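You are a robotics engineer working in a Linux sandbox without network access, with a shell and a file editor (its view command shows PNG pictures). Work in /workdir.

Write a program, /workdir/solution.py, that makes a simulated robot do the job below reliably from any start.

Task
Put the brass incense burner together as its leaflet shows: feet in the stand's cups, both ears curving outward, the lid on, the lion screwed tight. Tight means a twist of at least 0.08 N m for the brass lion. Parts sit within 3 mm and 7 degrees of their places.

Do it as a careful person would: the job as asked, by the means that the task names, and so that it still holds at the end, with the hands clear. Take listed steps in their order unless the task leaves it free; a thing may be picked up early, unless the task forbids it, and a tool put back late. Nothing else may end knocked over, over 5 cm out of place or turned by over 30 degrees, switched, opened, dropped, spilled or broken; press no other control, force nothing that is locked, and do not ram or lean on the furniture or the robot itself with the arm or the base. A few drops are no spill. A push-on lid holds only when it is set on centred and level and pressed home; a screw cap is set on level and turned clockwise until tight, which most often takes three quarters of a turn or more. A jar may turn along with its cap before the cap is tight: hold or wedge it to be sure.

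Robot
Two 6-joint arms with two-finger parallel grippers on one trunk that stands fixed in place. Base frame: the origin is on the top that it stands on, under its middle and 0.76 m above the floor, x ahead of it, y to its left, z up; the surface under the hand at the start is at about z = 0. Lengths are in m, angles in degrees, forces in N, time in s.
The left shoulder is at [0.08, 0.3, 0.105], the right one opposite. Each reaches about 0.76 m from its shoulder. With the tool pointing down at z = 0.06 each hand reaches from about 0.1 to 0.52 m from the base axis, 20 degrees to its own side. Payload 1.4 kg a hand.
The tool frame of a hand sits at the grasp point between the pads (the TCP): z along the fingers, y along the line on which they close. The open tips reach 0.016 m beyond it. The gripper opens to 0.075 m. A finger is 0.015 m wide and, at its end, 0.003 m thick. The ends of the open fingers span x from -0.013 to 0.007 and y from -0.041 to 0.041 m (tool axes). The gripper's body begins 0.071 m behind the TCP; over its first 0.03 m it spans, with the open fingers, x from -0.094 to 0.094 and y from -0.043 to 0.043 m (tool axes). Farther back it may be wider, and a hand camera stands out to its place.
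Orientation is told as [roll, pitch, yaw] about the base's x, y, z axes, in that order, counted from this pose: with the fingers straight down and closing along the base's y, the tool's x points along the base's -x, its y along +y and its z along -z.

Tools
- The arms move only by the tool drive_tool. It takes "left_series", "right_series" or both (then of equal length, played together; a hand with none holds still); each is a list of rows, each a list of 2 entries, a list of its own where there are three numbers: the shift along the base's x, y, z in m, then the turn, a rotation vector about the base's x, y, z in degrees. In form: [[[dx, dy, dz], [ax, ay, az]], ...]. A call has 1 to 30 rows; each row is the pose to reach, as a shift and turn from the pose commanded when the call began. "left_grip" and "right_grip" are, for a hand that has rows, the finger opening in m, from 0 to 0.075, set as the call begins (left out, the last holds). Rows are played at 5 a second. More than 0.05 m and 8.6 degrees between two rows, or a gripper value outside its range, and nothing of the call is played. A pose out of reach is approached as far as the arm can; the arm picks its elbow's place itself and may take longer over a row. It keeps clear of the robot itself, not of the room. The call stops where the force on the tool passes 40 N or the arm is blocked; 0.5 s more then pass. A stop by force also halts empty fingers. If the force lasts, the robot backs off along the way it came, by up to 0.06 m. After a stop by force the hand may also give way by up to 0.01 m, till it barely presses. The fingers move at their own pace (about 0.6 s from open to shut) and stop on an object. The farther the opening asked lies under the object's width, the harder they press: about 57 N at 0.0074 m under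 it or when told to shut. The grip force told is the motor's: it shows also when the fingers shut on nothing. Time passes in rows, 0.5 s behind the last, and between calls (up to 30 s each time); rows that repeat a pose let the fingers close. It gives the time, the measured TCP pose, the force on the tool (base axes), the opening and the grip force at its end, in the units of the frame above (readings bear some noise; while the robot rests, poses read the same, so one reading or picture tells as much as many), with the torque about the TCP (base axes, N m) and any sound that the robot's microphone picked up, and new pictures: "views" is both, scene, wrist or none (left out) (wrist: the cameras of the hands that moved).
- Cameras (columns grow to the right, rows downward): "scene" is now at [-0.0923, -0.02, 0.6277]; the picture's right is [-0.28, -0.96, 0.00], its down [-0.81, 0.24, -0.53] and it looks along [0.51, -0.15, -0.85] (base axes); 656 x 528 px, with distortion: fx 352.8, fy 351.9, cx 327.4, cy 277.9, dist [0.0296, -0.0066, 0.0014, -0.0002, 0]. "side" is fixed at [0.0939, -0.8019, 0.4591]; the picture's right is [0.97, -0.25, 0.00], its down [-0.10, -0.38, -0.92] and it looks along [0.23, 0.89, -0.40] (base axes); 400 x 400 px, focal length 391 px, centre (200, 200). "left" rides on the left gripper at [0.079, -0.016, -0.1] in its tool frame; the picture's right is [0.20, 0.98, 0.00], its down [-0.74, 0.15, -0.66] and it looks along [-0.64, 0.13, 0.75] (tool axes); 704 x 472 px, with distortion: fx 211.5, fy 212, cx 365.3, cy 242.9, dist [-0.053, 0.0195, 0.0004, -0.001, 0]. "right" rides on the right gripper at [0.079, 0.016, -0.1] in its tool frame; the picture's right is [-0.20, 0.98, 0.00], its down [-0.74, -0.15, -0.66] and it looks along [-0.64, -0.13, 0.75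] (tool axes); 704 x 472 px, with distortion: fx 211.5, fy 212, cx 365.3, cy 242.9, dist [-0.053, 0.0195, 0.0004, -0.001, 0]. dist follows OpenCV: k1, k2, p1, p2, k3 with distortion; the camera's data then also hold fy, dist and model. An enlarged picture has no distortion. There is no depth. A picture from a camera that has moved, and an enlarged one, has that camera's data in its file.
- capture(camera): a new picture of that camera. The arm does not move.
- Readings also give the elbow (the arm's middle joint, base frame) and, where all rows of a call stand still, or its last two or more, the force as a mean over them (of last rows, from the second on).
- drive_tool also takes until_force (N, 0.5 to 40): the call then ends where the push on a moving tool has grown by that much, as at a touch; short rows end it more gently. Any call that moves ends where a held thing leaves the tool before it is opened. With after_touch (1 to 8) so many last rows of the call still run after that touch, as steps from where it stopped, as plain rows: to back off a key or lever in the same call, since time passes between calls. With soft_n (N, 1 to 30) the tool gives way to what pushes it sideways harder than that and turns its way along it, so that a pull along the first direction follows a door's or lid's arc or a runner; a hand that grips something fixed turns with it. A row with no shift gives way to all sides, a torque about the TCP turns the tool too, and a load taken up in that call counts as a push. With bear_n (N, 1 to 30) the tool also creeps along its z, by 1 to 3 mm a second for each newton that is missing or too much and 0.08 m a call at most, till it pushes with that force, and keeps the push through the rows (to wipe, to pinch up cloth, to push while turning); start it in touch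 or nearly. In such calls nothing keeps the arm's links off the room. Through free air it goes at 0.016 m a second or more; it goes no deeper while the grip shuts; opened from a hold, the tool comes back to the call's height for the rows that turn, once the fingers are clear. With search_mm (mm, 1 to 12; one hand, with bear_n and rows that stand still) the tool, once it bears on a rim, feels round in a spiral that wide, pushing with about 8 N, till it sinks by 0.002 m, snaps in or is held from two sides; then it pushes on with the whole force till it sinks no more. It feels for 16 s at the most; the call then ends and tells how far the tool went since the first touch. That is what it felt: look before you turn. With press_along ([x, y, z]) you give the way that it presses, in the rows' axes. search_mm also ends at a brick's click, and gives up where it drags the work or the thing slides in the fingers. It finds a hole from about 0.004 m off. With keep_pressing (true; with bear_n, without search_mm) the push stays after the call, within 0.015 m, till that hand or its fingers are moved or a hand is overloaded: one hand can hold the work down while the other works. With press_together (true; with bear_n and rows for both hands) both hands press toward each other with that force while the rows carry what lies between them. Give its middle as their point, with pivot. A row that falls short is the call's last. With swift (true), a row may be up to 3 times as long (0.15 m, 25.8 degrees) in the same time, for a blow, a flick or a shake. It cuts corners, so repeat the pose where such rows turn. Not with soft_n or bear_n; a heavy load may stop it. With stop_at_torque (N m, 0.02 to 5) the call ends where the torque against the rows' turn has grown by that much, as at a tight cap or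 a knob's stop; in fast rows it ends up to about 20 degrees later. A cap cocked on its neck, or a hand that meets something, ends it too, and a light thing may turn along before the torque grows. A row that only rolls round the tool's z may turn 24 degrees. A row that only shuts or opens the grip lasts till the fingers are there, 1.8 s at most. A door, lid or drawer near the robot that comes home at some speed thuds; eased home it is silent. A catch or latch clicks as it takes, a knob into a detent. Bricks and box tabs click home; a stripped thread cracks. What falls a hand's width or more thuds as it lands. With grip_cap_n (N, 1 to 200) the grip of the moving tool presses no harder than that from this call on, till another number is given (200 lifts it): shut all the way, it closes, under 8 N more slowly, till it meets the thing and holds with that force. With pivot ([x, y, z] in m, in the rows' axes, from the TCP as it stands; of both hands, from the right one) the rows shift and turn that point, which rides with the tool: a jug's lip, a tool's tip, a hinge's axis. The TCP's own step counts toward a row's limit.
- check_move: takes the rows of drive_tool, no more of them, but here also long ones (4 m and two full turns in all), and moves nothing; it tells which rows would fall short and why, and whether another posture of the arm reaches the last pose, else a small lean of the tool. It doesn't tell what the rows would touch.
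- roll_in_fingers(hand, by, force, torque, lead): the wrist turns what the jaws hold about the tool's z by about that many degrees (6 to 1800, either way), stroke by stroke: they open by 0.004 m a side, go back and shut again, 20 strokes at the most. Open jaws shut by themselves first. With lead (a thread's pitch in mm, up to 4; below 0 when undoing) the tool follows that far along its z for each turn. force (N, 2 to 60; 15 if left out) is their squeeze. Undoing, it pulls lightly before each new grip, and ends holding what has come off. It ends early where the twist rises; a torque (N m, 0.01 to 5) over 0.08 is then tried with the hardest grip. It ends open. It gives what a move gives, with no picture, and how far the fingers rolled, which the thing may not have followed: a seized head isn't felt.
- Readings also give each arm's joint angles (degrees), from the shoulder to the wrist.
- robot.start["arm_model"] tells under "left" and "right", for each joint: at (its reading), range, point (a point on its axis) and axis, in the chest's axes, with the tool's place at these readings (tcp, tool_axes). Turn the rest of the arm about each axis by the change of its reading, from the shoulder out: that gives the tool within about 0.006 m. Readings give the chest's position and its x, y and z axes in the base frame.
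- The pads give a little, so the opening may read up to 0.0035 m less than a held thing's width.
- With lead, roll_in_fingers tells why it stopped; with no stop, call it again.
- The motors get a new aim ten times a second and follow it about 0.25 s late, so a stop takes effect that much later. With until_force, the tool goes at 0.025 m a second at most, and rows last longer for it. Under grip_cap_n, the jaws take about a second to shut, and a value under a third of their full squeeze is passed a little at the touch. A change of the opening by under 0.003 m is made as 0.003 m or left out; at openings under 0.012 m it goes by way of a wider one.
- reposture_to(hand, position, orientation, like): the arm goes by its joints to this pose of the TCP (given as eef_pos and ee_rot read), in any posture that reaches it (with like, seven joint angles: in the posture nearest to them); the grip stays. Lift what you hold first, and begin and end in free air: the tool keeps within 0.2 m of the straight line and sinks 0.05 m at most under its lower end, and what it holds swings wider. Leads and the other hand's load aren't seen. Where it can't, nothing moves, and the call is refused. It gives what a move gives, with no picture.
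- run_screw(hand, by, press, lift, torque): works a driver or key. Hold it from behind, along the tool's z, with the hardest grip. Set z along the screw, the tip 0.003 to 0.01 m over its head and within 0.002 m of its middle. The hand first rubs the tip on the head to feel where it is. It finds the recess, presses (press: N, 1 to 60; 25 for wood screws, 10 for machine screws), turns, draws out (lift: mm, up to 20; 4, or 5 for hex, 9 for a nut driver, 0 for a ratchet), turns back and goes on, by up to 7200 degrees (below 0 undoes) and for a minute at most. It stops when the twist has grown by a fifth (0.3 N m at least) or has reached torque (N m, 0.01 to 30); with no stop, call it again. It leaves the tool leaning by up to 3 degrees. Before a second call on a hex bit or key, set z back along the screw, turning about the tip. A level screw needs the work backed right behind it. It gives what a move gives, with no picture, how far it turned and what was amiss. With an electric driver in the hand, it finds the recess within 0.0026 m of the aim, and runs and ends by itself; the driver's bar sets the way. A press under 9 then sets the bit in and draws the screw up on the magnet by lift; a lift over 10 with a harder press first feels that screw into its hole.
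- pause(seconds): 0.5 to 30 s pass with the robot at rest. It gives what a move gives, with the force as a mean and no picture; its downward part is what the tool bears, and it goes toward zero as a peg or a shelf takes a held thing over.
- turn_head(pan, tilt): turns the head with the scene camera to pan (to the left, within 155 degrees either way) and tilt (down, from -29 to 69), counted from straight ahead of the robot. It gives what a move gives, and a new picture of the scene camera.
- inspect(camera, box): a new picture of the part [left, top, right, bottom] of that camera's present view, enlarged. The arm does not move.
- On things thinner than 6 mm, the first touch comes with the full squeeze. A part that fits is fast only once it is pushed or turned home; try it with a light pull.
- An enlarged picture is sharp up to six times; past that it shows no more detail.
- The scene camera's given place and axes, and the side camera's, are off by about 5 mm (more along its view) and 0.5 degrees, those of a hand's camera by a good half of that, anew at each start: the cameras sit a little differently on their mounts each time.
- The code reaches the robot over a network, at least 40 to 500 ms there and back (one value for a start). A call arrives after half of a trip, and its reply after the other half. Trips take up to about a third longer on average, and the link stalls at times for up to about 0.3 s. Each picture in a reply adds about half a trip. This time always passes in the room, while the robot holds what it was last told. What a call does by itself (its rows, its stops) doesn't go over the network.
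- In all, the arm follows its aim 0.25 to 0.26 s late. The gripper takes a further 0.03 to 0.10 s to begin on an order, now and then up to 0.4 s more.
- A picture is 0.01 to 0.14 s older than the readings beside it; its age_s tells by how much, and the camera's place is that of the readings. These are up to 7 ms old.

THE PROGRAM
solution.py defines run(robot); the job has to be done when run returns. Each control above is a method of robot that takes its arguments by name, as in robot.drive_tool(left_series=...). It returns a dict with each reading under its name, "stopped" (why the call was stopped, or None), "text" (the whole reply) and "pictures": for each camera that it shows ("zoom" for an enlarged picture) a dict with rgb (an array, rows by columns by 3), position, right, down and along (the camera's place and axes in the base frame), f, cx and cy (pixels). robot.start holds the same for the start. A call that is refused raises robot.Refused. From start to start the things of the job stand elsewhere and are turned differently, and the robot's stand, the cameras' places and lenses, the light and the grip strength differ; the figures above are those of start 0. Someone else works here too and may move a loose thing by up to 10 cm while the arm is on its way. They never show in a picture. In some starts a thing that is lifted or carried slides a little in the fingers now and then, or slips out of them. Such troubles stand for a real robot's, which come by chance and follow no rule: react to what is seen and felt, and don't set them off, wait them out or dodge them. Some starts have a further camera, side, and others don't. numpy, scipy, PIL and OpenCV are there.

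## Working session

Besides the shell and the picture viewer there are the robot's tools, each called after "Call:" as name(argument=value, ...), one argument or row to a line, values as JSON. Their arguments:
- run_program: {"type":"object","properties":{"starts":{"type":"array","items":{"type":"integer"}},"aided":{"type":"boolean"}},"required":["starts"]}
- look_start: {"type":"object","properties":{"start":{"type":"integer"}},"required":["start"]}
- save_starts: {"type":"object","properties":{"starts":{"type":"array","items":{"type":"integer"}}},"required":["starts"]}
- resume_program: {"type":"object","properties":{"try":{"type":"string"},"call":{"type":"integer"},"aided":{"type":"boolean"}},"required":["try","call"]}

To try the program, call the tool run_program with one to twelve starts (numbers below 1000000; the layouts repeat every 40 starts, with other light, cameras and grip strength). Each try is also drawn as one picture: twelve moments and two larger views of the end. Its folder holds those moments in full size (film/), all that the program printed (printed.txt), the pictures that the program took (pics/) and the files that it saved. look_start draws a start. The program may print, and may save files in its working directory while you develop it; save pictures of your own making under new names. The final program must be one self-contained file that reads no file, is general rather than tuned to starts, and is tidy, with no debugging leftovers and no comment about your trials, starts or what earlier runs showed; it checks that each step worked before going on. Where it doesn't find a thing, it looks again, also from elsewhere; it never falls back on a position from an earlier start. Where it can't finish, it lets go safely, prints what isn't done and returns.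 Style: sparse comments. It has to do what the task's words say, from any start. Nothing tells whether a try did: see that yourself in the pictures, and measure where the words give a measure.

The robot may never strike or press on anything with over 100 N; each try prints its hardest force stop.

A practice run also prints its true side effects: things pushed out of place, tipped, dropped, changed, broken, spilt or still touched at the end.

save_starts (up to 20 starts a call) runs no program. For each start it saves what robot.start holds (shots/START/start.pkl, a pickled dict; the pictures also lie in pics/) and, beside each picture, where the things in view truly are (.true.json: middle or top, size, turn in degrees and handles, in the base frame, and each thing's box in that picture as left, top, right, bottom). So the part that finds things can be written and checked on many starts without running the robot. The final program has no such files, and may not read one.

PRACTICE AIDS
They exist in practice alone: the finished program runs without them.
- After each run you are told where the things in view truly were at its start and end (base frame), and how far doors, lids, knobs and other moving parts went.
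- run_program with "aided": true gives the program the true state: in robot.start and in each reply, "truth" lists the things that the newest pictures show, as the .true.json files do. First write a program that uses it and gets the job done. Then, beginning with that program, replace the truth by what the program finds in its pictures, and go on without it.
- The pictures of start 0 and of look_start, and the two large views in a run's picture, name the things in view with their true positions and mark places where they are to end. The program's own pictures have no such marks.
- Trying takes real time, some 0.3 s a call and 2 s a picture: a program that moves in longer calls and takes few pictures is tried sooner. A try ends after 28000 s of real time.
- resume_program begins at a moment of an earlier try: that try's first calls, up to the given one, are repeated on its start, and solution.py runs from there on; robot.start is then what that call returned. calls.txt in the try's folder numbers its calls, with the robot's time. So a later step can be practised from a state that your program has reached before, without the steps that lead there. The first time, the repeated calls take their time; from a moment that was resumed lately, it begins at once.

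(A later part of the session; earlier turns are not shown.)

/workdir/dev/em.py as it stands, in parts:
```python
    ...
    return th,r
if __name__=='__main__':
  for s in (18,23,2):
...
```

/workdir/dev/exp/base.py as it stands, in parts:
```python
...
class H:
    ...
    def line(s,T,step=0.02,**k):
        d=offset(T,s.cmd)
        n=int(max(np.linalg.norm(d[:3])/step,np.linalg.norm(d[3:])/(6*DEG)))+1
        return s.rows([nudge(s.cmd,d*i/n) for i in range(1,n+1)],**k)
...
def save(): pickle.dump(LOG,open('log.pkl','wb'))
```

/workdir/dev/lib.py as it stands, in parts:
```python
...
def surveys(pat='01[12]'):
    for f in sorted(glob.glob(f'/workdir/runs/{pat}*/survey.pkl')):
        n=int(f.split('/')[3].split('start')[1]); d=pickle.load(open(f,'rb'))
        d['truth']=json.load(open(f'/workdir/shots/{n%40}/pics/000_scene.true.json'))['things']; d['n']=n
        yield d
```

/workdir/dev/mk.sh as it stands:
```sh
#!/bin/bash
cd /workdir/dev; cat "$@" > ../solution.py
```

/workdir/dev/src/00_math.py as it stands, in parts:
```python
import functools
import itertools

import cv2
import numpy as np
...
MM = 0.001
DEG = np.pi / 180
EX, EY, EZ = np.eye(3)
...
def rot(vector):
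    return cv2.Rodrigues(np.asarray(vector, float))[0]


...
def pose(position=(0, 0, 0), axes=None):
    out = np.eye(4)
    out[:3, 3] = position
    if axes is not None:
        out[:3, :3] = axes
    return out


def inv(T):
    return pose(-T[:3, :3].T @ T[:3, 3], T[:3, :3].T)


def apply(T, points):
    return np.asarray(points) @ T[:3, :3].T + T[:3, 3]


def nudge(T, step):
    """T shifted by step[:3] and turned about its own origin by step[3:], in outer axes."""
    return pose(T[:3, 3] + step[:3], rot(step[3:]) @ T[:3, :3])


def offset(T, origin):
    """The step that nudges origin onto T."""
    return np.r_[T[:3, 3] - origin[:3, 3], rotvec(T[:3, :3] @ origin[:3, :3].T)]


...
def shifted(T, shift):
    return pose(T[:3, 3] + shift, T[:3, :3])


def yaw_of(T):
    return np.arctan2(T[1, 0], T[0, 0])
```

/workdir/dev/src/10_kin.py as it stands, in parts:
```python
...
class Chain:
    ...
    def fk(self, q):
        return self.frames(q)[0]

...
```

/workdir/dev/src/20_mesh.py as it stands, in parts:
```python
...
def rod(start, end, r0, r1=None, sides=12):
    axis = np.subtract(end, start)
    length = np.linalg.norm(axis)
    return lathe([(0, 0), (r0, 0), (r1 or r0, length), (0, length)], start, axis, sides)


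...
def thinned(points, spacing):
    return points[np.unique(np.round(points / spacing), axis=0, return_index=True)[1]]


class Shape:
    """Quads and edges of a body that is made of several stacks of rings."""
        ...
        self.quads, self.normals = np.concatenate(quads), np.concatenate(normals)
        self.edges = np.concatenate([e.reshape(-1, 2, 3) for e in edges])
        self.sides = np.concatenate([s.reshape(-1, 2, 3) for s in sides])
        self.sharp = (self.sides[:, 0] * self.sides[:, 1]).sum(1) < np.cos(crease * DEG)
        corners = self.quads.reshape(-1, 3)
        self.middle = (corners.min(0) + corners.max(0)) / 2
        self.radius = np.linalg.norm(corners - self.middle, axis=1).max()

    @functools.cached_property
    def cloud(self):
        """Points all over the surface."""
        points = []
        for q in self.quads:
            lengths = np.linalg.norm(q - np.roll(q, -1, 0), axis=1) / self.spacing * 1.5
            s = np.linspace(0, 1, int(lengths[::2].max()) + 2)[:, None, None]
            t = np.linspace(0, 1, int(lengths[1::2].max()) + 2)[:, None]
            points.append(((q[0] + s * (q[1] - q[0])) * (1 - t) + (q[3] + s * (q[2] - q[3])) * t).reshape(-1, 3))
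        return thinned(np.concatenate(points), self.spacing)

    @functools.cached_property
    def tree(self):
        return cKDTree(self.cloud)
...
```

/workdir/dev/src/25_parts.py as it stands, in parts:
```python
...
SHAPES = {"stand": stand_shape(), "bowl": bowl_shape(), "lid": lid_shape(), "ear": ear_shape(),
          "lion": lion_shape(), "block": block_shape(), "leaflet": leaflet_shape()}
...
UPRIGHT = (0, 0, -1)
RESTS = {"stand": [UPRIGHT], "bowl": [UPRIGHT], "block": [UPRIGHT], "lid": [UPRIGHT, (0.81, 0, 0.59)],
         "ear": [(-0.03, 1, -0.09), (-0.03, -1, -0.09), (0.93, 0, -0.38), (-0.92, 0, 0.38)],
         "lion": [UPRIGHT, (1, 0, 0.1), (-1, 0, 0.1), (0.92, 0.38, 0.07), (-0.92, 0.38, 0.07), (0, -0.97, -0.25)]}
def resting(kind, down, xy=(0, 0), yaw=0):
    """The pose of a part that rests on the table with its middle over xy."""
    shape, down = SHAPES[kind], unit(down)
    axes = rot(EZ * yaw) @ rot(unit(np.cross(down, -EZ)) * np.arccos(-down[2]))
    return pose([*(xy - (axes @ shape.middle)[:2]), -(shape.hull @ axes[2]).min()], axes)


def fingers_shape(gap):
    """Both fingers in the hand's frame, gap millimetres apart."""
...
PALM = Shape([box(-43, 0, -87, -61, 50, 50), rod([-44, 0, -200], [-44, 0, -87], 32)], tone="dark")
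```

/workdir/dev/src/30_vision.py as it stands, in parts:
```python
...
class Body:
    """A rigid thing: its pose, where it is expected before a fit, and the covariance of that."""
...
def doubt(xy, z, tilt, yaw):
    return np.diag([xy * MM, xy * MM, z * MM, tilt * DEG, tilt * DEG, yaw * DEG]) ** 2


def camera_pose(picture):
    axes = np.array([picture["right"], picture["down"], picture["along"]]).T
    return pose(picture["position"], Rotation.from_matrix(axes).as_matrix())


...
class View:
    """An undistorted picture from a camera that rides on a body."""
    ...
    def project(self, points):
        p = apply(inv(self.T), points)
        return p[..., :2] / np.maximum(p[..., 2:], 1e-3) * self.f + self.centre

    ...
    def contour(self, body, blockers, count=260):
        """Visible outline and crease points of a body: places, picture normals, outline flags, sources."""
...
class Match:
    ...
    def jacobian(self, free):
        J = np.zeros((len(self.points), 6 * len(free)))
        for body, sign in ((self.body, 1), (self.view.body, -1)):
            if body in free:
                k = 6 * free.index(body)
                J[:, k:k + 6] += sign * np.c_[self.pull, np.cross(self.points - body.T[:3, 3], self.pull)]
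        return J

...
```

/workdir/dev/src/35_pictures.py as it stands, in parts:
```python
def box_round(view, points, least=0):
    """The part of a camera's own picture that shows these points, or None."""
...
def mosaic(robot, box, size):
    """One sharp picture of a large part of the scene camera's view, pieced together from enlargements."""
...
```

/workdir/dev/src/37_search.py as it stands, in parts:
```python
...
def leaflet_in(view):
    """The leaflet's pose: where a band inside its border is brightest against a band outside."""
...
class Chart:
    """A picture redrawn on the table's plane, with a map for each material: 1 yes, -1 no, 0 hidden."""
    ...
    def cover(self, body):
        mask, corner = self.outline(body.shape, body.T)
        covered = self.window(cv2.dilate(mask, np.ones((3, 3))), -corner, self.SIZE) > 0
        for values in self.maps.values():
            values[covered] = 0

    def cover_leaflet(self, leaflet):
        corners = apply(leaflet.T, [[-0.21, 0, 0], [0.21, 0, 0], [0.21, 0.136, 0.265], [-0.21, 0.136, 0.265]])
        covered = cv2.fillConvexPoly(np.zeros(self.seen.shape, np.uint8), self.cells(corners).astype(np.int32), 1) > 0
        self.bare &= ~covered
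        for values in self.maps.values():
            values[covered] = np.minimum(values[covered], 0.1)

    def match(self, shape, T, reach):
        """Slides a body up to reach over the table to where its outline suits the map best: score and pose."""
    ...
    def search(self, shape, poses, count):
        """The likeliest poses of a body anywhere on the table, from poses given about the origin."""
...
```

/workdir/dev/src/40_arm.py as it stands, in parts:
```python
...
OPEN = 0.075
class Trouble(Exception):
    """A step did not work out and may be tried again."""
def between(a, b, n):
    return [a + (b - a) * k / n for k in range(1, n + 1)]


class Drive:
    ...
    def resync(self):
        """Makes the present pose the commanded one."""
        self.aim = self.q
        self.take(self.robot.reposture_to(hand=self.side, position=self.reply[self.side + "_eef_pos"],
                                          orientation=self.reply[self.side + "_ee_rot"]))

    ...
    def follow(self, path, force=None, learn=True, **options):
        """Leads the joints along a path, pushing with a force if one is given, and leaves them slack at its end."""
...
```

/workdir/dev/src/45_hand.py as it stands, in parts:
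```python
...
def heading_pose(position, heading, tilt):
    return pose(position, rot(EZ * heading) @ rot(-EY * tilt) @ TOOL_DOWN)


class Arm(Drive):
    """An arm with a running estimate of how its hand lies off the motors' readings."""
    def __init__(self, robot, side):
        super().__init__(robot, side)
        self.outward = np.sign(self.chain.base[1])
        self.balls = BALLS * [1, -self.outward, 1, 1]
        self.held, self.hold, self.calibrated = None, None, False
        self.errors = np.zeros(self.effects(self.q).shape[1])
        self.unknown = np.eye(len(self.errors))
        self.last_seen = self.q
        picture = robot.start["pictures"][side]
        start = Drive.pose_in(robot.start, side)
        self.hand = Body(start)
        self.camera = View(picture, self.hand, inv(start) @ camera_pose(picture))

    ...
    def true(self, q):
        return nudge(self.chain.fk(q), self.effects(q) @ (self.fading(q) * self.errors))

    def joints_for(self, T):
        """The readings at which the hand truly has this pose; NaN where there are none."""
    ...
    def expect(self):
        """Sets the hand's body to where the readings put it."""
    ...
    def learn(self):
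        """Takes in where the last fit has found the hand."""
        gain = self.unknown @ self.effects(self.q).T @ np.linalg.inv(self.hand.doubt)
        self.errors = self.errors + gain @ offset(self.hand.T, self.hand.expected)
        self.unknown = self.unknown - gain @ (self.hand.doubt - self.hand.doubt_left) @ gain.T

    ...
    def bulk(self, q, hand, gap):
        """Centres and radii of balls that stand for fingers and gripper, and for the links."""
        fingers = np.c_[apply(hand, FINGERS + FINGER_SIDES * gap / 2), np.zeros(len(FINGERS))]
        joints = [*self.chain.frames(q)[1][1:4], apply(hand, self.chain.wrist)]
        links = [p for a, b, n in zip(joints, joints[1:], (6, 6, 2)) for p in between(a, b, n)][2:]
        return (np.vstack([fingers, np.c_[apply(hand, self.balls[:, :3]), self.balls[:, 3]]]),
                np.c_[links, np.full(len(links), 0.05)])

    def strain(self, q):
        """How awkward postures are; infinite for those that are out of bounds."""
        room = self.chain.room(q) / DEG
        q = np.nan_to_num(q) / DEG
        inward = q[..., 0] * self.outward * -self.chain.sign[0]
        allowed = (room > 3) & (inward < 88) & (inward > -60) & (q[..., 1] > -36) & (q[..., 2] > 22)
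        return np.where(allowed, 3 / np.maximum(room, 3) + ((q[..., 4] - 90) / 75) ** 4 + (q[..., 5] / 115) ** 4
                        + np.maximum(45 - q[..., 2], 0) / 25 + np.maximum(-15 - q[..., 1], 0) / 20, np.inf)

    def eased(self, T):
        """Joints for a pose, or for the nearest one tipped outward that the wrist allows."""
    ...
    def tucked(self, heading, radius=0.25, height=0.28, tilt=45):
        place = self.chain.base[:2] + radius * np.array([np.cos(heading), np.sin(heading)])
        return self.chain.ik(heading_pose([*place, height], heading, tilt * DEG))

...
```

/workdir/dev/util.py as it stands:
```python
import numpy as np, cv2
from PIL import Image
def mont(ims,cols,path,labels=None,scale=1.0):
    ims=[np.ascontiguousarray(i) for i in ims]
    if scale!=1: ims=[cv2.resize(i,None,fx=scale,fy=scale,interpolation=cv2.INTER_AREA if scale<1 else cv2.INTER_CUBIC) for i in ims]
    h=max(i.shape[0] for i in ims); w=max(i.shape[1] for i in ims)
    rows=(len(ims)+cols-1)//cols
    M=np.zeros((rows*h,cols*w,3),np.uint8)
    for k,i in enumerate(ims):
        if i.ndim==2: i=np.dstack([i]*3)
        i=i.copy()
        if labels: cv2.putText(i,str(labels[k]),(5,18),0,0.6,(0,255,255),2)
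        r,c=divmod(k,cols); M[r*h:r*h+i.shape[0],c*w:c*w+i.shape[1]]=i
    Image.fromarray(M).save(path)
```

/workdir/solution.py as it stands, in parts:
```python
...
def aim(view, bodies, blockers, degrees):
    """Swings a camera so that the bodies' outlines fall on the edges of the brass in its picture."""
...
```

```bash
cd /workdir/dev; python3 - <<'E'
s=open('src/45_hand.py').read()
s=s.replace('''        inward = q[..., 0] * self.outward * -self.chain.sign[0]
        allowed = (room > 3) & (inward < 88) & (inward > -60) &''','''        allowed = (room > 3) & (q[..., 0] < 88) & (q[..., 0] > -60) &''')
open('src/45_hand.py','w').write(s)
E
cat > src/50_table.py <<'E'


# ---------------------------------------------------------------- what is where

TURN_STEP = {"bowl": 15, "block": 12, "ear": 12, "lion": 20, "stand": 360, "lid": 360}
WORK_AREA = np.array(list(itertools.product((0.05, 0.62), (-0.38, 0.32), (0, 0.1))))
WELL_SEEN = 0.42


def turned(degrees):
    return pose(axes=rot(EZ * degrees * DEG))


class Part(Body):
    """A thing of the job. It rests on the table, is held, or is seated on a carrier."""

    def __init__(self, kind):
        super().__init__(None, SHAPES[kind])
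        self.kind, self.carrier, self.seat, self.sure = kind, None, None, False

    @property
    def middle(self):
        return apply(self.T, self.shape.middle)

    def play(self):
        """How far it may lie off its seat."""
        return doubt(0.5, 1, 2, 3) if self.kind == "ear" else doubt(0.7, 1, 0.7, 0.1 if self.kind == "lid" else 2)

    def suppose(self, T, xy=2, yaw=2):
        """Expects it to rest about there."""
        level = self.kind not in ("ear", "lion") and T[2, 2] > 0.999
        if level and self.carrier is None:
            T = pose([*T[:2, 3], 0], rot(EZ * yaw_of(T)))
        if self.carrier:
            self.expect(T, doubt(xy + 3, 3, 3, yaw + 3))
        else:
            self.expect(T, doubt(xy, 0.3, 0.15, yaw) if level else doubt(xy, 1.2, 3, yaw))


class Table:
    """The parts, as the cameras find them."""

    def __init__(self, robot):
        self.robot = robot
        self.arms = [Arm(robot, side) for side in ("left", "right")]
        picture = robot.start["pictures"]["scene"]
        self.head = Body(camera_pose(picture), None, doubt(0.1, 8, 0.6, 0.01))
        self.camera = View(picture, self.head)
        self.parts = [Part(kind) for kind in ("stand", "bowl", "lid", "block", "ear", "ear", "lion")]
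        self.stand, self.bowl, self.lid, self.block, *self.ears, self.lion = self.parts
        self.leaflet, self.chart = None, None

    def loose(self, part):
        return part.carrier is None and all(arm.held is not part for arm in self.arms)

    def placed(self):
        return [part for part in self.parts if part.T is not None]

    def burner(self):
        return [self.stand, *(part for part in self.parts if part.carrier)]

    def screens(self):
        return [screen for arm in self.arms for screen in arm.screens()]

    def links(self, parts):
        return [(part, part.carrier, part.seat, part.play()) for part in parts if part.carrier in parts]

    def fit_burner(self, view, T, blockers):
        """Fits the stand with all that sits on it, starting from a pose of the stand."""
        parts = self.burner()
        for part in parts:
            part.suppose(part.carrier.T @ part.seat if part.carrier else T, 5, 6)
        support = fit([view], parts, parts, blockers, (5, 2.5, 1.2), self.links(parts))
        return np.mean([support.get((view, part), 0) for part in parts[:2]])

    def candidates(self, chart, part):
        if part is self.stand and self.bowl.carrier:
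            cloud = np.vstack([apply(inv(part.T) @ member.T, member.shape.cloud) for member in self.burner()])
            whole = types.SimpleNamespace(cloud=cloud, middle=cloud.mean(0), tone="brass")
            return [T for _, T in chart.search(whole, [turned(yaw) for yaw in range(0, 360, 15)], 6)]
        poses = [resting(part.kind, down, yaw=yaw * DEG) for down in RESTS[part.kind]
                 for yaw in range(0, 360, TURN_STEP[part.kind] if down == UPRIGHT else min(TURN_STEP[part.kind], 20))]
        found = [T for _, T in chart.search(part.shape, poses, 8 if len(RESTS[part.kind]) > 2 else 3)]
        if part is self.stand:
            return [T @ turned(yaw) for T in found[:2] for yaw in range(0, 120, 12)]
        if part.kind == "ear" and self.block.T is not None:
            found += [self.block.T @ pose([x, 0, 0.028]) @ turned(yaw) for x in (-0.035, 0.035) for yaw in (90, -90)]
        return found

    def judge(self, view, chart, part, T, blockers):
        """Fits a part from this pose on. Returns how well edges and colours bear it out."""
        if part is self.stand:
            return self.fit_burner(view, T, blockers), chart.match(part.shape, part.T, 0)[0] if not self.bowl.carrier else 1
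        part.suppose(T, 5, 0.1 if part is self.lid and T[2, 2] > 0.999 else 8)
        support = fit([view], [part], [part], blockers, (5, 2.5, 1.2)).get((view, part), 0)
        return support, chart.match(part.shape, part.T, 0)[0]

    def find(self, view, wanted):
        """Confirms or searches the wanted parts in one view. Those that it finds become sure."""
        chart, screens = Chart(view), self.screens()
        chart.cover_leaflet(self.leaflet)

        def blockers():
            return screens + [p for p in self.placed() if p.sure]

        def accept(part):
            for member in self.burner() if part is self.stand else [part]:
                member.sure = True
                if member is not self.block:
                    chart.cover(member)

        def good(support, colour):
            return support > WELL_SEEN and colour > 0.35 and support + colour > 1.05

        for part in self.placed():
            if part not in wanted and part.carrier is None:
                accept(part)
        for part in wanted:
            before = [(p, p.T) for p in self.placed()]
            if part.T is not None and good(*self.judge(view, chart, part, part.T, blockers())):
                accept(part)
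            else:
                for p, T in before:
                    p.T = T
        for part in (part for part in wanted if not part.sure):
            before, results = [(p, p.T) for p in self.parts], []
            for T in self.candidates(chart, part):
                if all(np.linalg.norm(apply(T, part.shape.middle) - p.middle) > 0.02 for p in self.placed() if p.sure):
                    results.append((self.judge(view, chart, part, T, blockers()), part.T))
            best = max(results, key=lambda r: sum(r[0]), default=None)
            if best and good(*best[0]):
                self.judge(view, chart, part, best[1], blockers())
                accept(part)
            else:
                for p, T in before:
                    p.T = T
        return chart

    def overview(self):
        """Goes over the whole table with the scene camera."""
        for arm in self.arms:
            arm.expect()
        view = View(mosaic(self.robot, box_round(self.camera, WORK_AREA), self.camera.size), self.head)
        first = self.leaflet is None
        if first:
            whole = self.robot.capture(camera="scene")["pictures"]["scene"]
            self.leaflet = Body(leaflet_in(View(whole, self.head)), SHAPES["leaflet"])
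        wanted = [part for part in self.parts if self.loose(part)]
        for part in wanted:
            part.sure = False
        if first:
            self.find(view, wanted[:3])
            upright = [part for part in wanted[:3] if part.sure]
            for part in upright:
                part.suppose(part.T, 10, 3)
            fit([view], upright, [*upright, self.head], spans=(3, 1.5, 1.2))
            self.leaflet.T = leaflet_in(View(whole, self.head))
        self.chart = self.find(view, wanted)

    def zoom(self, name, camera, points):
        box = box_round(camera, points, camera.size / 6)
        if box:
            return View(self.robot.inspect(camera=name, box=box)["pictures"]["zoom"], camera.body, camera.mount)

    def look(self, arm, subjects, focus=None, grip=None):
        """Measures hand, load and subjects against each other, with the hand's camera and the scene camera.

        grip is the doubt about the load's place in the hand. Returns each body's support."""
        arm.expect()
        points = np.vstack([apply(p.T, p.shape.hull) for p in subjects]) if focus is None else focus
        points = np.vstack([points + margin for margin in 0.008 * np.vstack([np.eye(3), -np.eye(3)])])
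        wrist, scene = self.zoom(arm.side, arm.camera, points), self.zoom("scene", self.camera, points)
        views = [view for view in (wrist, scene) if view]
        bodies = [*subjects, arm.held] if arm.held else [*subjects]
        blockers = [*self.placed(), *arm.screens()]
        before, links = [(p, p.T) for p in bodies], self.links(subjects)
        if arm.held:
            links.append((arm.held, arm.hand, arm.hold, doubt(0.7, 0.7, 1, 1) if grip is None else grip))
        for attempt in range(2):
            arm.hand.T = arm.hand.expected
            for part, T in before:
                part.suppose(T, 2 + 3 * attempt, 0.1 if part is self.lid else 2 + 4 * attempt)
            if arm.held:
                arm.held.expect(arm.hand.T @ arm.hold, doubt(100, 100, 50, 50))
            if wrist and (attempt or not arm.calibrated):
                aim(wrist, subjects, blockers, 3 if arm.calibrated else 8)
                if arm.held:
                    arm.held.T = arm.hand.T @ arm.hold
            spans = (10, 6, 3, 1.5, 1) if attempt or not arm.calibrated else (5, 2.5, 1.2, 0.8)
            support = fit(views, bodies, [arm.hand, *bodies], blockers, spans, links)
            seen = {part: max(support.get((view, part), 0) for view in views) for part in bodies}
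            anchored = max(support.get((wrist, part), 0) for part in subjects)
            if arm.held:
                anchored = max(anchored, support.get((scene, arm.held), 0))
            if min(anchored, seen[subjects[0]], seen.get(arm.held, 1)) > WELL_SEEN:
                arm.learn()
                if arm.held:
                    arm.hold = inv(arm.hand.T) @ arm.held.T
                return seen
        for part, T in before:
            part.T = T
        raise Trouble(f"the {subjects[0].kind} or the load is not where it was expected")
E
cat > src/55_paths.py <<'E'


# ---------------------------------------------------------------- moving among things

POST = Shape([rod([0, 0, 0], [0, 0, 600], 48), rod([0, 0, 0], [0, 0, 30], 66)], spacing=8)
ARM_FOOT = Shape([rod([0, 0, 0], [0, 0, 130], 55), box(0, 0, 0, 10, 38, 102)], spacing=8)
FAR = 0.03


def gap_to(body, balls):
    """The least distance from balls (centre, radius) to a body, up to FAR."""
    local = apply(inv(body.T), balls[:, :3])
    near = np.linalg.norm(local - body.shape.middle, axis=1) < body.shape.radius + balls[:, 3] + FAR
    least = FAR
    for group in (near & (balls[:, 3] == 0), near & (balls[:, 3] > 0)):
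        if group.any():
            radii = balls[group, 3]
            least = min(least, (body.shape.tree.query(local[group], distance_upper_bound=radii.max() + FAR)[0]
                                - radii).min())
    return least


def as_balls(points):
    return np.c_[points, np.zeros(len(points))]


class Cell(Table):
    """The table with the two arms that move over it."""

    def __init__(self, robot):
        super().__init__(robot)
        self.fixtures = [Body(np.eye(4), POST), *(Body(pose([*arm.chain.base[:2], 0]), ARM_FOOT) for arm in self.arms)]

    def obstacles(self, *but):
        held = [arm.held for arm in self.arms]
        things = [*self.placed(), self.leaflet] if self.leaflet else []
        return [body for body in things if body not in but and body not in held] + self.fixtures

    def clearance(self, arm, q, gap, obstacles, load=None, hand=None):
        """How near the arm and its load, a shape with its pose in the hand, come to the obstacles."""
        hand = arm.true(q) if hand is None else hand
        gripper, links = arm.bulk(q, hand, gap)
        if load:
            gripper = np.vstack([gripper, as_balls(apply(hand @ load[1], load[0].sparse))])
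        everything, own_foot = np.vstack([gripper, links]), self.fixtures[1 + self.arms.index(arm)]
        return min(gap_to(body, gripper if body is own_foot else everything) for body in obstacles)

    def headroom(self, arm, q, gap, load):
        hand = arm.true(q)
        gripper = arm.bulk(q, hand, gap)[0]
        low = (gripper[:, 2] - gripper[:, 3]).min()
        return min(low, apply(hand @ load[1], load[0].hull)[:, 2].min()) if load else low

    def routes(self, arm, goal):
        yield []
        ends = [arm.true(q) for q in (arm.q, goal)]
        for reach in (1, 0.36, 0.27):
            for height in (0.08, 0.12, 0.16, 0.2, 0.24, 0.28):
                stops = []
                for T in ends:
                    out = T[:3, 3] - [*arm.chain.base[:2], T[2, 3]]
                    inward = out * min(reach / np.linalg.norm(out) - 1, 0)
                    stops.append(arm.eased(shifted(T, inward + EZ * max(height - T[2, 3], 0))))
                if not np.isnan(stops).any() and height > min(T[2, 3] for T in ends):
                    yield stops
        high = [arm.tucked(arm.bearing(apply(T, arm.chain.wrist))) for T in ends]
        lifted = [arm.eased(shifted(T, 0.07 * EZ)) for T in ends]
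        yield high
        if not np.isnan(lifted).any():
            yield [lifted[0], *high, lifted[1]]

    def travel(self, arm, goal, gap=None):
        """Takes the first route to these joint angles that keeps clear of everything."""
        if np.isnan(goal).any():
            raise Trouble("a pose is out of reach")
        arm.expect()
        obstacles, load = self.obstacles(), arm.held and (arm.held.shape, arm.hold)
        width, pace = max(arm.gap, gap or 0), 0.6 if arm.held else 1

        def room(q):
            return min(self.clearance(arm, q, width, obstacles, load), self.headroom(arm, q, width, load))

        ends, best = [(arm.chain.fk(q)[:3, 3], room(q)) for q in (arm.q, goal)], (-0.012, None)
        for stops in self.routes(arm, goal):
            path = []
            for a, b in zip([arm.q, *stops], [*stops, goal]):
                length = np.linalg.norm(arm.chain.fk(a)[:3, 3] - arm.chain.fk(b)[:3, 3])
                path += between(a, b, int(max(length / 0.025, np.abs(a - b).max() / (5 * DEG)) / pace) + 1)
            worst = 0
            for q in path:
                needed = min(0.02, *(r + 0.1 * np.linalg.norm(arm.chain.fk(q)[:3, 3] - p) - MM for p, r in ends))
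                worst = min(worst, room(q) - needed)
                if worst <= best[0]:
                    break
            best = max(best, (worst, path), key=lambda b: b[0])
            if worst == 0:
                break
        if best[1] is None:
            raise Trouble("no clear way for the arm")
        arm.follow(best[1], grip=gap)
        if np.abs(arm.q - goal).max() > 5 * DEG:
            arm.resync()
            raise Trouble(f"the {arm.side} arm did not get there")

    def slide(self, arm, T, step=0.006, **options):
        """Moves the hand in a straight line."""
        start = arm.true(arm.q)
        way = offset(T, start)
        n = int(max(np.linalg.norm(way[:3]) / step, np.linalg.norm(way[3:]) / (4 * DEG))) + 1
        path = [arm.joints_for(nudge(start, way * k / n)) for k in range(1, n + 1)]
        if (arm.chain.room(np.array(path)) < 0).any():
            raise Trouble("a pose is out of reach")
        arm.follow(path, **options)
        return path[-1]

    def park(self, *arms):
        for arm in arms:
            if np.abs(arm.q - arm.parking).max() > 5 * DEG:
                self.travel(arm, arm.parking)

    def calibrate(self, arm):
        """Finds the hand's camera against the fingers, then the hand against the table."""
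        bearing = np.clip(arm.bearing(self.stand.T[:3, 3]), -70 * DEG, 70 * DEG)
        for swing, radius, height, tilt in ((0, 0.2, 0.22, 20), (-0.45, 0.24, 0.2, 25)):
            self.travel(arm, arm.tucked(bearing - swing * arm.outward, radius, height, tilt), OPEN)
            arm.expect()
            if not swing:
                fingers = Body(np.eye(4), fingers_shape(arm.gap / MM))
                camera = Body(arm.camera.mount, None, doubt(3.5, 3.5, 0.05, 0.05))
                view = self.zoom(arm.side, arm.camera, apply(arm.hand.T, fingers.shape.cloud[
                    fingers.shape.cloud[:, 2] > -0.03] * 1.2))
                view.body, view.mount = camera, np.eye(4)
                if max(fit([view], [fingers], [camera], [Body(np.eye(4), PALM)], (7, 4, 2, 1)).values()) > 0.3:
                    arm.camera.mount = camera.T
            self.look(arm, [*self.burner(), *(p for p in (self.bowl, self.lid) if self.loose(p) and p.sure)])
            arm.calibrated = True
E
python3 - <<'E'
s=open('/workdir/dev/src/20_mesh.py').read()
s=s.replace('''    @functools.cached_property
    def tree(self):''','''    @functools.cached_property
    def sparse(self):
        return thinned(self.cloud, self.radius / 10)

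    @functools.cached_property
    def tree(self):''')
open('/workdir/dev/src/20_mesh.py','w').write(s)
s=open('/workdir/dev/src/00_math.py').read()
open('/workdir/dev/src/00_math.py','w').write(s.replace("import itertools\n","import itertools\nimport types\n"))
E
cat > exp/dbg.py <<'E'


# ---- development only
import pickle, time, os
from PIL import Image
np.set_printoptions(precision=1,suppress=True,linewidth=200)
U=np.r_[[MM]*3,[DEG]*3]; LOGF=open('log.txt','w'); COUNT=[0]; CELL=[None]
def log(*a):
    t=max(x.reply['t'] for x in CELL[0].arms) if CELL[0] else 0
    print('%4.0f'%t,*a,file=LOGF,flush=True)
def overlay(view,bodies,blockers):
    im=view.rgb.copy()
    for b in bodies:
        P,a,o,_=view.contour(b,list(bodies)+[x for x in blockers if x not in bodies],250)
        for (u,v),oo in zip(view.project(P).round().astype(int),o): im[v,u:u+2]=(0,255,255) if oo else (255,0,255)
    return im
_fit=fit; LAST={}
def fit(views,bodies,free,blockers=(),*a,**k):
    r=_fit(views,bodies,free,blockers,*a,**k); LAST.update(views=views,bodies=bodies,blockers=blockers,r=r,ims=None)
    if LAST.get('on'): LAST['ims']=[overlay(v,bodies,blockers) for v in views]; LAST['n']=LAST.get('n',0)+1
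    return r
_look=Table.look
def look(self,arm,subjects,*a,**k):
    CELL[0]=self; LAST.update(on=True,n=0); COUNT[0]+=1; T0=subjects[0].T; h0=arm.hold; ok='FAIL'; t0=time.process_time()
    try:
        r=_look(self,arm,subjects,*a,**k); ok='ok'; return r
    finally:
        LAST['on']=False; vs=LAST['views']
        log(' look',COUNT[0],arm.side[0],ok,'x%d'%LAST['n'],' '.join('%s:%s'%(b.kind,'/'.join('%.2f'%LAST['r'].get((v,b),-1) for v in vs)) for b in LAST['bodies']),'hand',offset(arm.hand.T,arm.hand.expected)/U,'subj',(offset(subjects[0].T,T0)/U)[[0,1,2,5]],*(['hold',offset(arm.hold,h0)/U] if arm.held else []),'%.1fs'%(time.process_time()-t0))
        ims=LAST['ims']; ims[0]=ims[0][::-1,::-1]; M=np.zeros((max(i.shape[0] for i in ims),sum(i.shape[1] for i in ims),3),np.uint8); x=0
        for i in ims: M[:i.shape[0],x:x+i.shape[1]]=i; x+=i.shape[1]
        Image.fromarray(M).save('L%03d.jpg'%COUNT[0],quality=88)
Table.look=look
_over=Table.overview
def overview(self):
    CELL[0]=self; t0=time.process_time(); _over(self)
    log('overview %.1fs'%(time.process_time()-t0),*['%s%s %s d%s'%(p.kind,'' if p.sure else '?',p.middle/MM,np.round(-p.T[2,:3]*10)) for p in self.placed()])
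Table.overview=overview
E
cat > exp/e6.py <<'E'
def run(robot):
    c=Cell(robot)
    for a in c.arms:
        a.follow([a.tucked(0),a.parking])
    c.overview()
    L,R=c.arms
    c.calibrate(L); c.park(L); c.calibrate(R)
    S=c.stand.T[:3,3]; b=R.bearing(S)
    T=heading_pose([S[0],S[1],.085],b,20*DEG); g=R.joints_for(T); c.travel(R,g); c.look(R,[c.stand])
    rs=np.random.RandomState(0); rec=[]
    for k in range(36):
        R.follow([g+rs.uniform(-1,1,6)*np.array([.8,.6,.6,1.2,1.8,1.8])*DEG] if k%3==0 else [R.q+rs.randn(6)*np.array([.2,.2,.2,.4,.5,.5])*DEG])
        R.expect(); v=c.zoom('right',R.camera,apply(c.stand.T,c.stand.shape.hull)*1.0); R.hand.doubt=doubt(5,5,2,2)
        r=fit([v],[c.stand],[R.hand],R.screens(),(5,2.5,1.2,.8))
        rec.append((R.q,R.hand.T,R.chain.fk(R.q),R.chain.jacobian(R.q),list(r.values())))
    pickle.dump(rec,open('log.pkl','wb'))
    c.park(R)
E
./mk.sh src/[0-5]*.py exp/dbg.py exp/e6.py; cat > t12.py <<'E'
from lib import *
for f in sorted(glob.glob('/workdir/dev/src/[4-9]*.py')): exec(compile(open(f).read(),f,'exec'))
class Fake:
    def __init__(s,d): s.d=d; s.start=pickle.load(open(f"/workdir/shots/{d['n']%40}/start.pkl",'rb'))
    def reposture_to(s,**k): return s.start
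    def capture(s,**k): return dict(pictures=dict(scene=s.d['full']))
def cell_of(d,C=None):
    c=(C or Cell)(Fake(d)); globals()['mosaic']=lambda *a:d['mosaic']
    for a in c.arms: a.q=a.parking
    c.overview(); return c
if __name__=='__main__':
  for d in surveys():
    t0=time.time(); c=cell_of(d)
    print(d['n'],[p.kind for p in c.parts if not p.sure],*[-p.T[2,:3] for p in c.parts[4:] if p.sure],'%.0fs'%(time.time()-t0))
E
python3 t12.py
```

```text
0 [] [-0.06 -0.99 -0.09] [ 0.04 -0.01 -1.  ] [-0.96  0.28  0.1 ] 8s
1 [] [-0.04 -1.   -0.09] [ 0.04 -0.01 -1.  ] [-0.93  0.37  0.04] 6s
10 [] [ 0.03 -0.01 -1.  ] [ 0.04 -0.01 -1.  ] [-0.95  0.28  0.11] 6s
13 [] [ 0.04 -0.01 -1.  ] [-0.04 -0.99 -0.09] [-0.95  0.3   0.11] 7s
18 [] [-0.92 -0.    0.39] [ 0.03 -0.   -1.  ] [-0.95  0.31  0.11] 6s
20 [] [-0.03 -1.   -0.08] [-0.06 -0.99 -0.08] [-0.95  0.3   0.11] 6s
22 [] [-0.93 -0.01  0.38] [ 0.04 -0.   -1.  ] [-0.95  0.29  0.12] 6s
23 [] [ 0.03 -0.01 -1.  ] [ 0.04 -0.01 -1.  ] [-0.   -0.01 -1.  ] 7s
28 [] [-0.03 -1.   -0.08] [-0.05 -1.   -0.09] [-0.95  0.29  0.11] 7s
4 [] [-0.03 -1.   -0.09] [ 0.04 -0.01 -1.  ] [-0.96  0.28  0.07] 6s
8 [] [ 0.03 -0.01 -1.  ] [-0.04 -1.   -0.09] [-0.    0.01 -1.  ] 7s
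```

```bash
cd /workdir/dev; wc -l src/*.py exp/*.py; cat mk.sh; cat src/00_math.py src/10_kin.py
```

```text
   71 src/00_math.py
   67 src/10_kin.py
   89 src/20_mesh.py
   91 src/25_parts.py
  250 src/30_vision.py
   35 src/35_pictures.py
  107 src/37_search.py
   90 src/40_arm.py
  119 src/45_hand.py
  202 src/50_table.py
  136 src/55_paths.py
   74 exp/base.py
   38 exp/dbg.py
   37 exp/e1.py
   37 exp/e2.py
   25 exp/e3.py
   18 exp/e4.py
   12 exp/e5.py
   17 exp/e6.py
 1515 total
#!/bin/bash
cd /workdir/dev; cat "$@" > ../solution.py
import functools
import itertools
import types

import cv2
import numpy as np
from scipy.linalg import block_diag
from scipy.spatial import ConvexHull, cKDTree
from scipy.spatial.transform import Rotation

MM = 0.001
DEG = np.pi / 180
EX, EY, EZ = np.eye(3)


# ---------------------------------------------------------------- poses

def unit(v):
    v = np.asarray(v, float)
    return v / np.maximum(np.linalg.norm(v, axis=-1, keepdims=True), 1e-12)


def wrap(angle, period=2 * np.pi):
    return (angle + period / 2) % period - period / 2


def rot(vector):
    return cv2.Rodrigues(np.asarray(vector, float))[0]


def rotvec(matrix):
    return Rotation.from_matrix(matrix).as_rotvec()


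def pose(position=(0, 0, 0), axes=None):
    out = np.eye(4)
    out[:3, 3] = position
    if axes is not None:
        out[:3, :3] = axes
    return out


def inv(T):
    return pose(-T[:3, :3].T @ T[:3, 3], T[:3, :3].T)


def apply(T, points):
    return np.asarray(points) @ T[:3, :3].T + T[:3, 3]


def nudge(T, step):
    """T shifted by step[:3] and turned about its own origin by step[3:], in outer axes."""
    return pose(T[:3, 3] + step[:3], rot(step[3:]) @ T[:3, :3])


def offset(T, origin):
    """The step that nudges origin onto T."""
    return np.r_[T[:3, 3] - origin[:3, 3], rotvec(T[:3, :3] @ origin[:3, :3].T)]


def lever(arm):
    """Turns a step about one origin into the same step about an origin that lies arm from it."""
    return np.block([[np.eye(3), np.cross(np.eye(3), arm).T], [np.zeros((3, 3)), np.eye(3)]])


def shifted(T, shift):
    return pose(T[:3, 3] + shift, T[:3, :3])


def yaw_of(T):
    return np.arctan2(T[1, 0], T[0, 0])


# ---------------------------------------------------------------- kinematics

TOOL_DOWN = np.diag([-1.0, 1.0, -1.0])
JOINTS = [0, 1, 3, 4, 5, 6]


class Chain:
    """One arm: yaw, three parallel pitch joints, wrist swing and roll."""

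    def __init__(self, model, chest):
        self.at = np.array(model["at"])[JOINTS] * DEG
        self.limits = np.array(model["range"])[JOINTS] * DEG
        self.points = np.array(model["point"])[JOINTS] + chest
        self.axes = unit(np.array(model["axis"])[JOINTS])
        axes = Rotation.from_matrix(np.array(model["tool_axes"]).T).as_matrix()
        self.tool = pose(np.array(model["tcp"]) + chest, axes)
        self.level = np.array([0, 0, 90, 0, 90, 0]) * DEG
        tool, p, a = self.frames(self.level)
        self.sign = np.sign([a[0, 2], a[1, 1], a[2, 1], a[3, 1], -a[4, 2], a[5, 0]])
        wrist = np.array([p[4, 0], p[0, 1], p[5, 2]])
        self.base, self.shoulder = p[0], p[1] - [p[0, 0], p[0, 1], 0]
        self.upper = complex(*(p[2] - p[1])[[2, 0]])
        self.fore = complex(*(p[3] - p[2])[[2, 0]])
        self.neck = wrist[0] - p[3, 0]
        self.wrist = apply(inv(tool), wrist)

    def frames(self, q):
        T, points, axes = np.eye(4), [], []
        for point, axis, turn in zip(self.points, self.axes, q - self.at):
            points.append(apply(T, point))
            axes.append(T[:3, :3] @ axis)
            R = rot(axis * turn)
            T = T @ pose(point - R @ point, R)
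        return T @ self.tool, np.array(points), np.array(axes)

    def fk(self, q):
        return self.frames(q)[0]

    def jacobian(self, q):
        tool, points, axes = self.frames(q)
        return np.vstack([np.cross(axes, tool[:3, 3] - points).T, axes.T])

    def ik(self, T):
        """Joint angles for one pose or a stack of poses; NaN where out of reach."""
        w = T[..., :3, :3] @ self.wrist + T[..., :3, 3]
        dx, dy = w[..., 0] - self.base[0], w[..., 1] - self.base[1]
        yaw = np.arctan2(dy, dx)
        c, s = np.cos(yaw)[..., None], np.sin(yaw)[..., None]
        ahead = c * T[..., 0, :3] + s * T[..., 1, :3]
        left = c * T[..., 1, :3] - s * T[..., 0, :3]
        swing = -np.arcsin(np.clip(left[..., 2], -1, 1))
        pitch = np.arctan2(-T[..., 2, 2], ahead[..., 2])
        roll = np.arctan2(left[..., 0], left[..., 1])
        goal = (w[..., 2] + self.neck * np.sin(pitch) - self.shoulder[2]
                + 1j * (np.hypot(dx, dy) - self.neck * np.cos(pitch) - self.shoulder[0]))
        a, b = abs(self.upper), abs(self.fore)
        with np.errstate(invalid="ignore"):
            bend = np.arccos((np.abs(goal) ** 2 - a * a - b * b) / (2 * a * b))
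        elbow = bend - np.angle(self.fore / self.upper)
        lift = np.angle(goal / (self.upper + self.fore * np.exp(1j * np.nan_to_num(elbow))))
        return self.level + self.sign * np.stack([yaw, lift, elbow, pitch - lift - elbow, swing, roll], -1)

    def room(self, q):
        """Least distance of the joints from their ends."""
        return np.nan_to_num(np.minimum(q - self.limits[:, 0], self.limits[:, 1] - q).min(-1), nan=-9.0)
```

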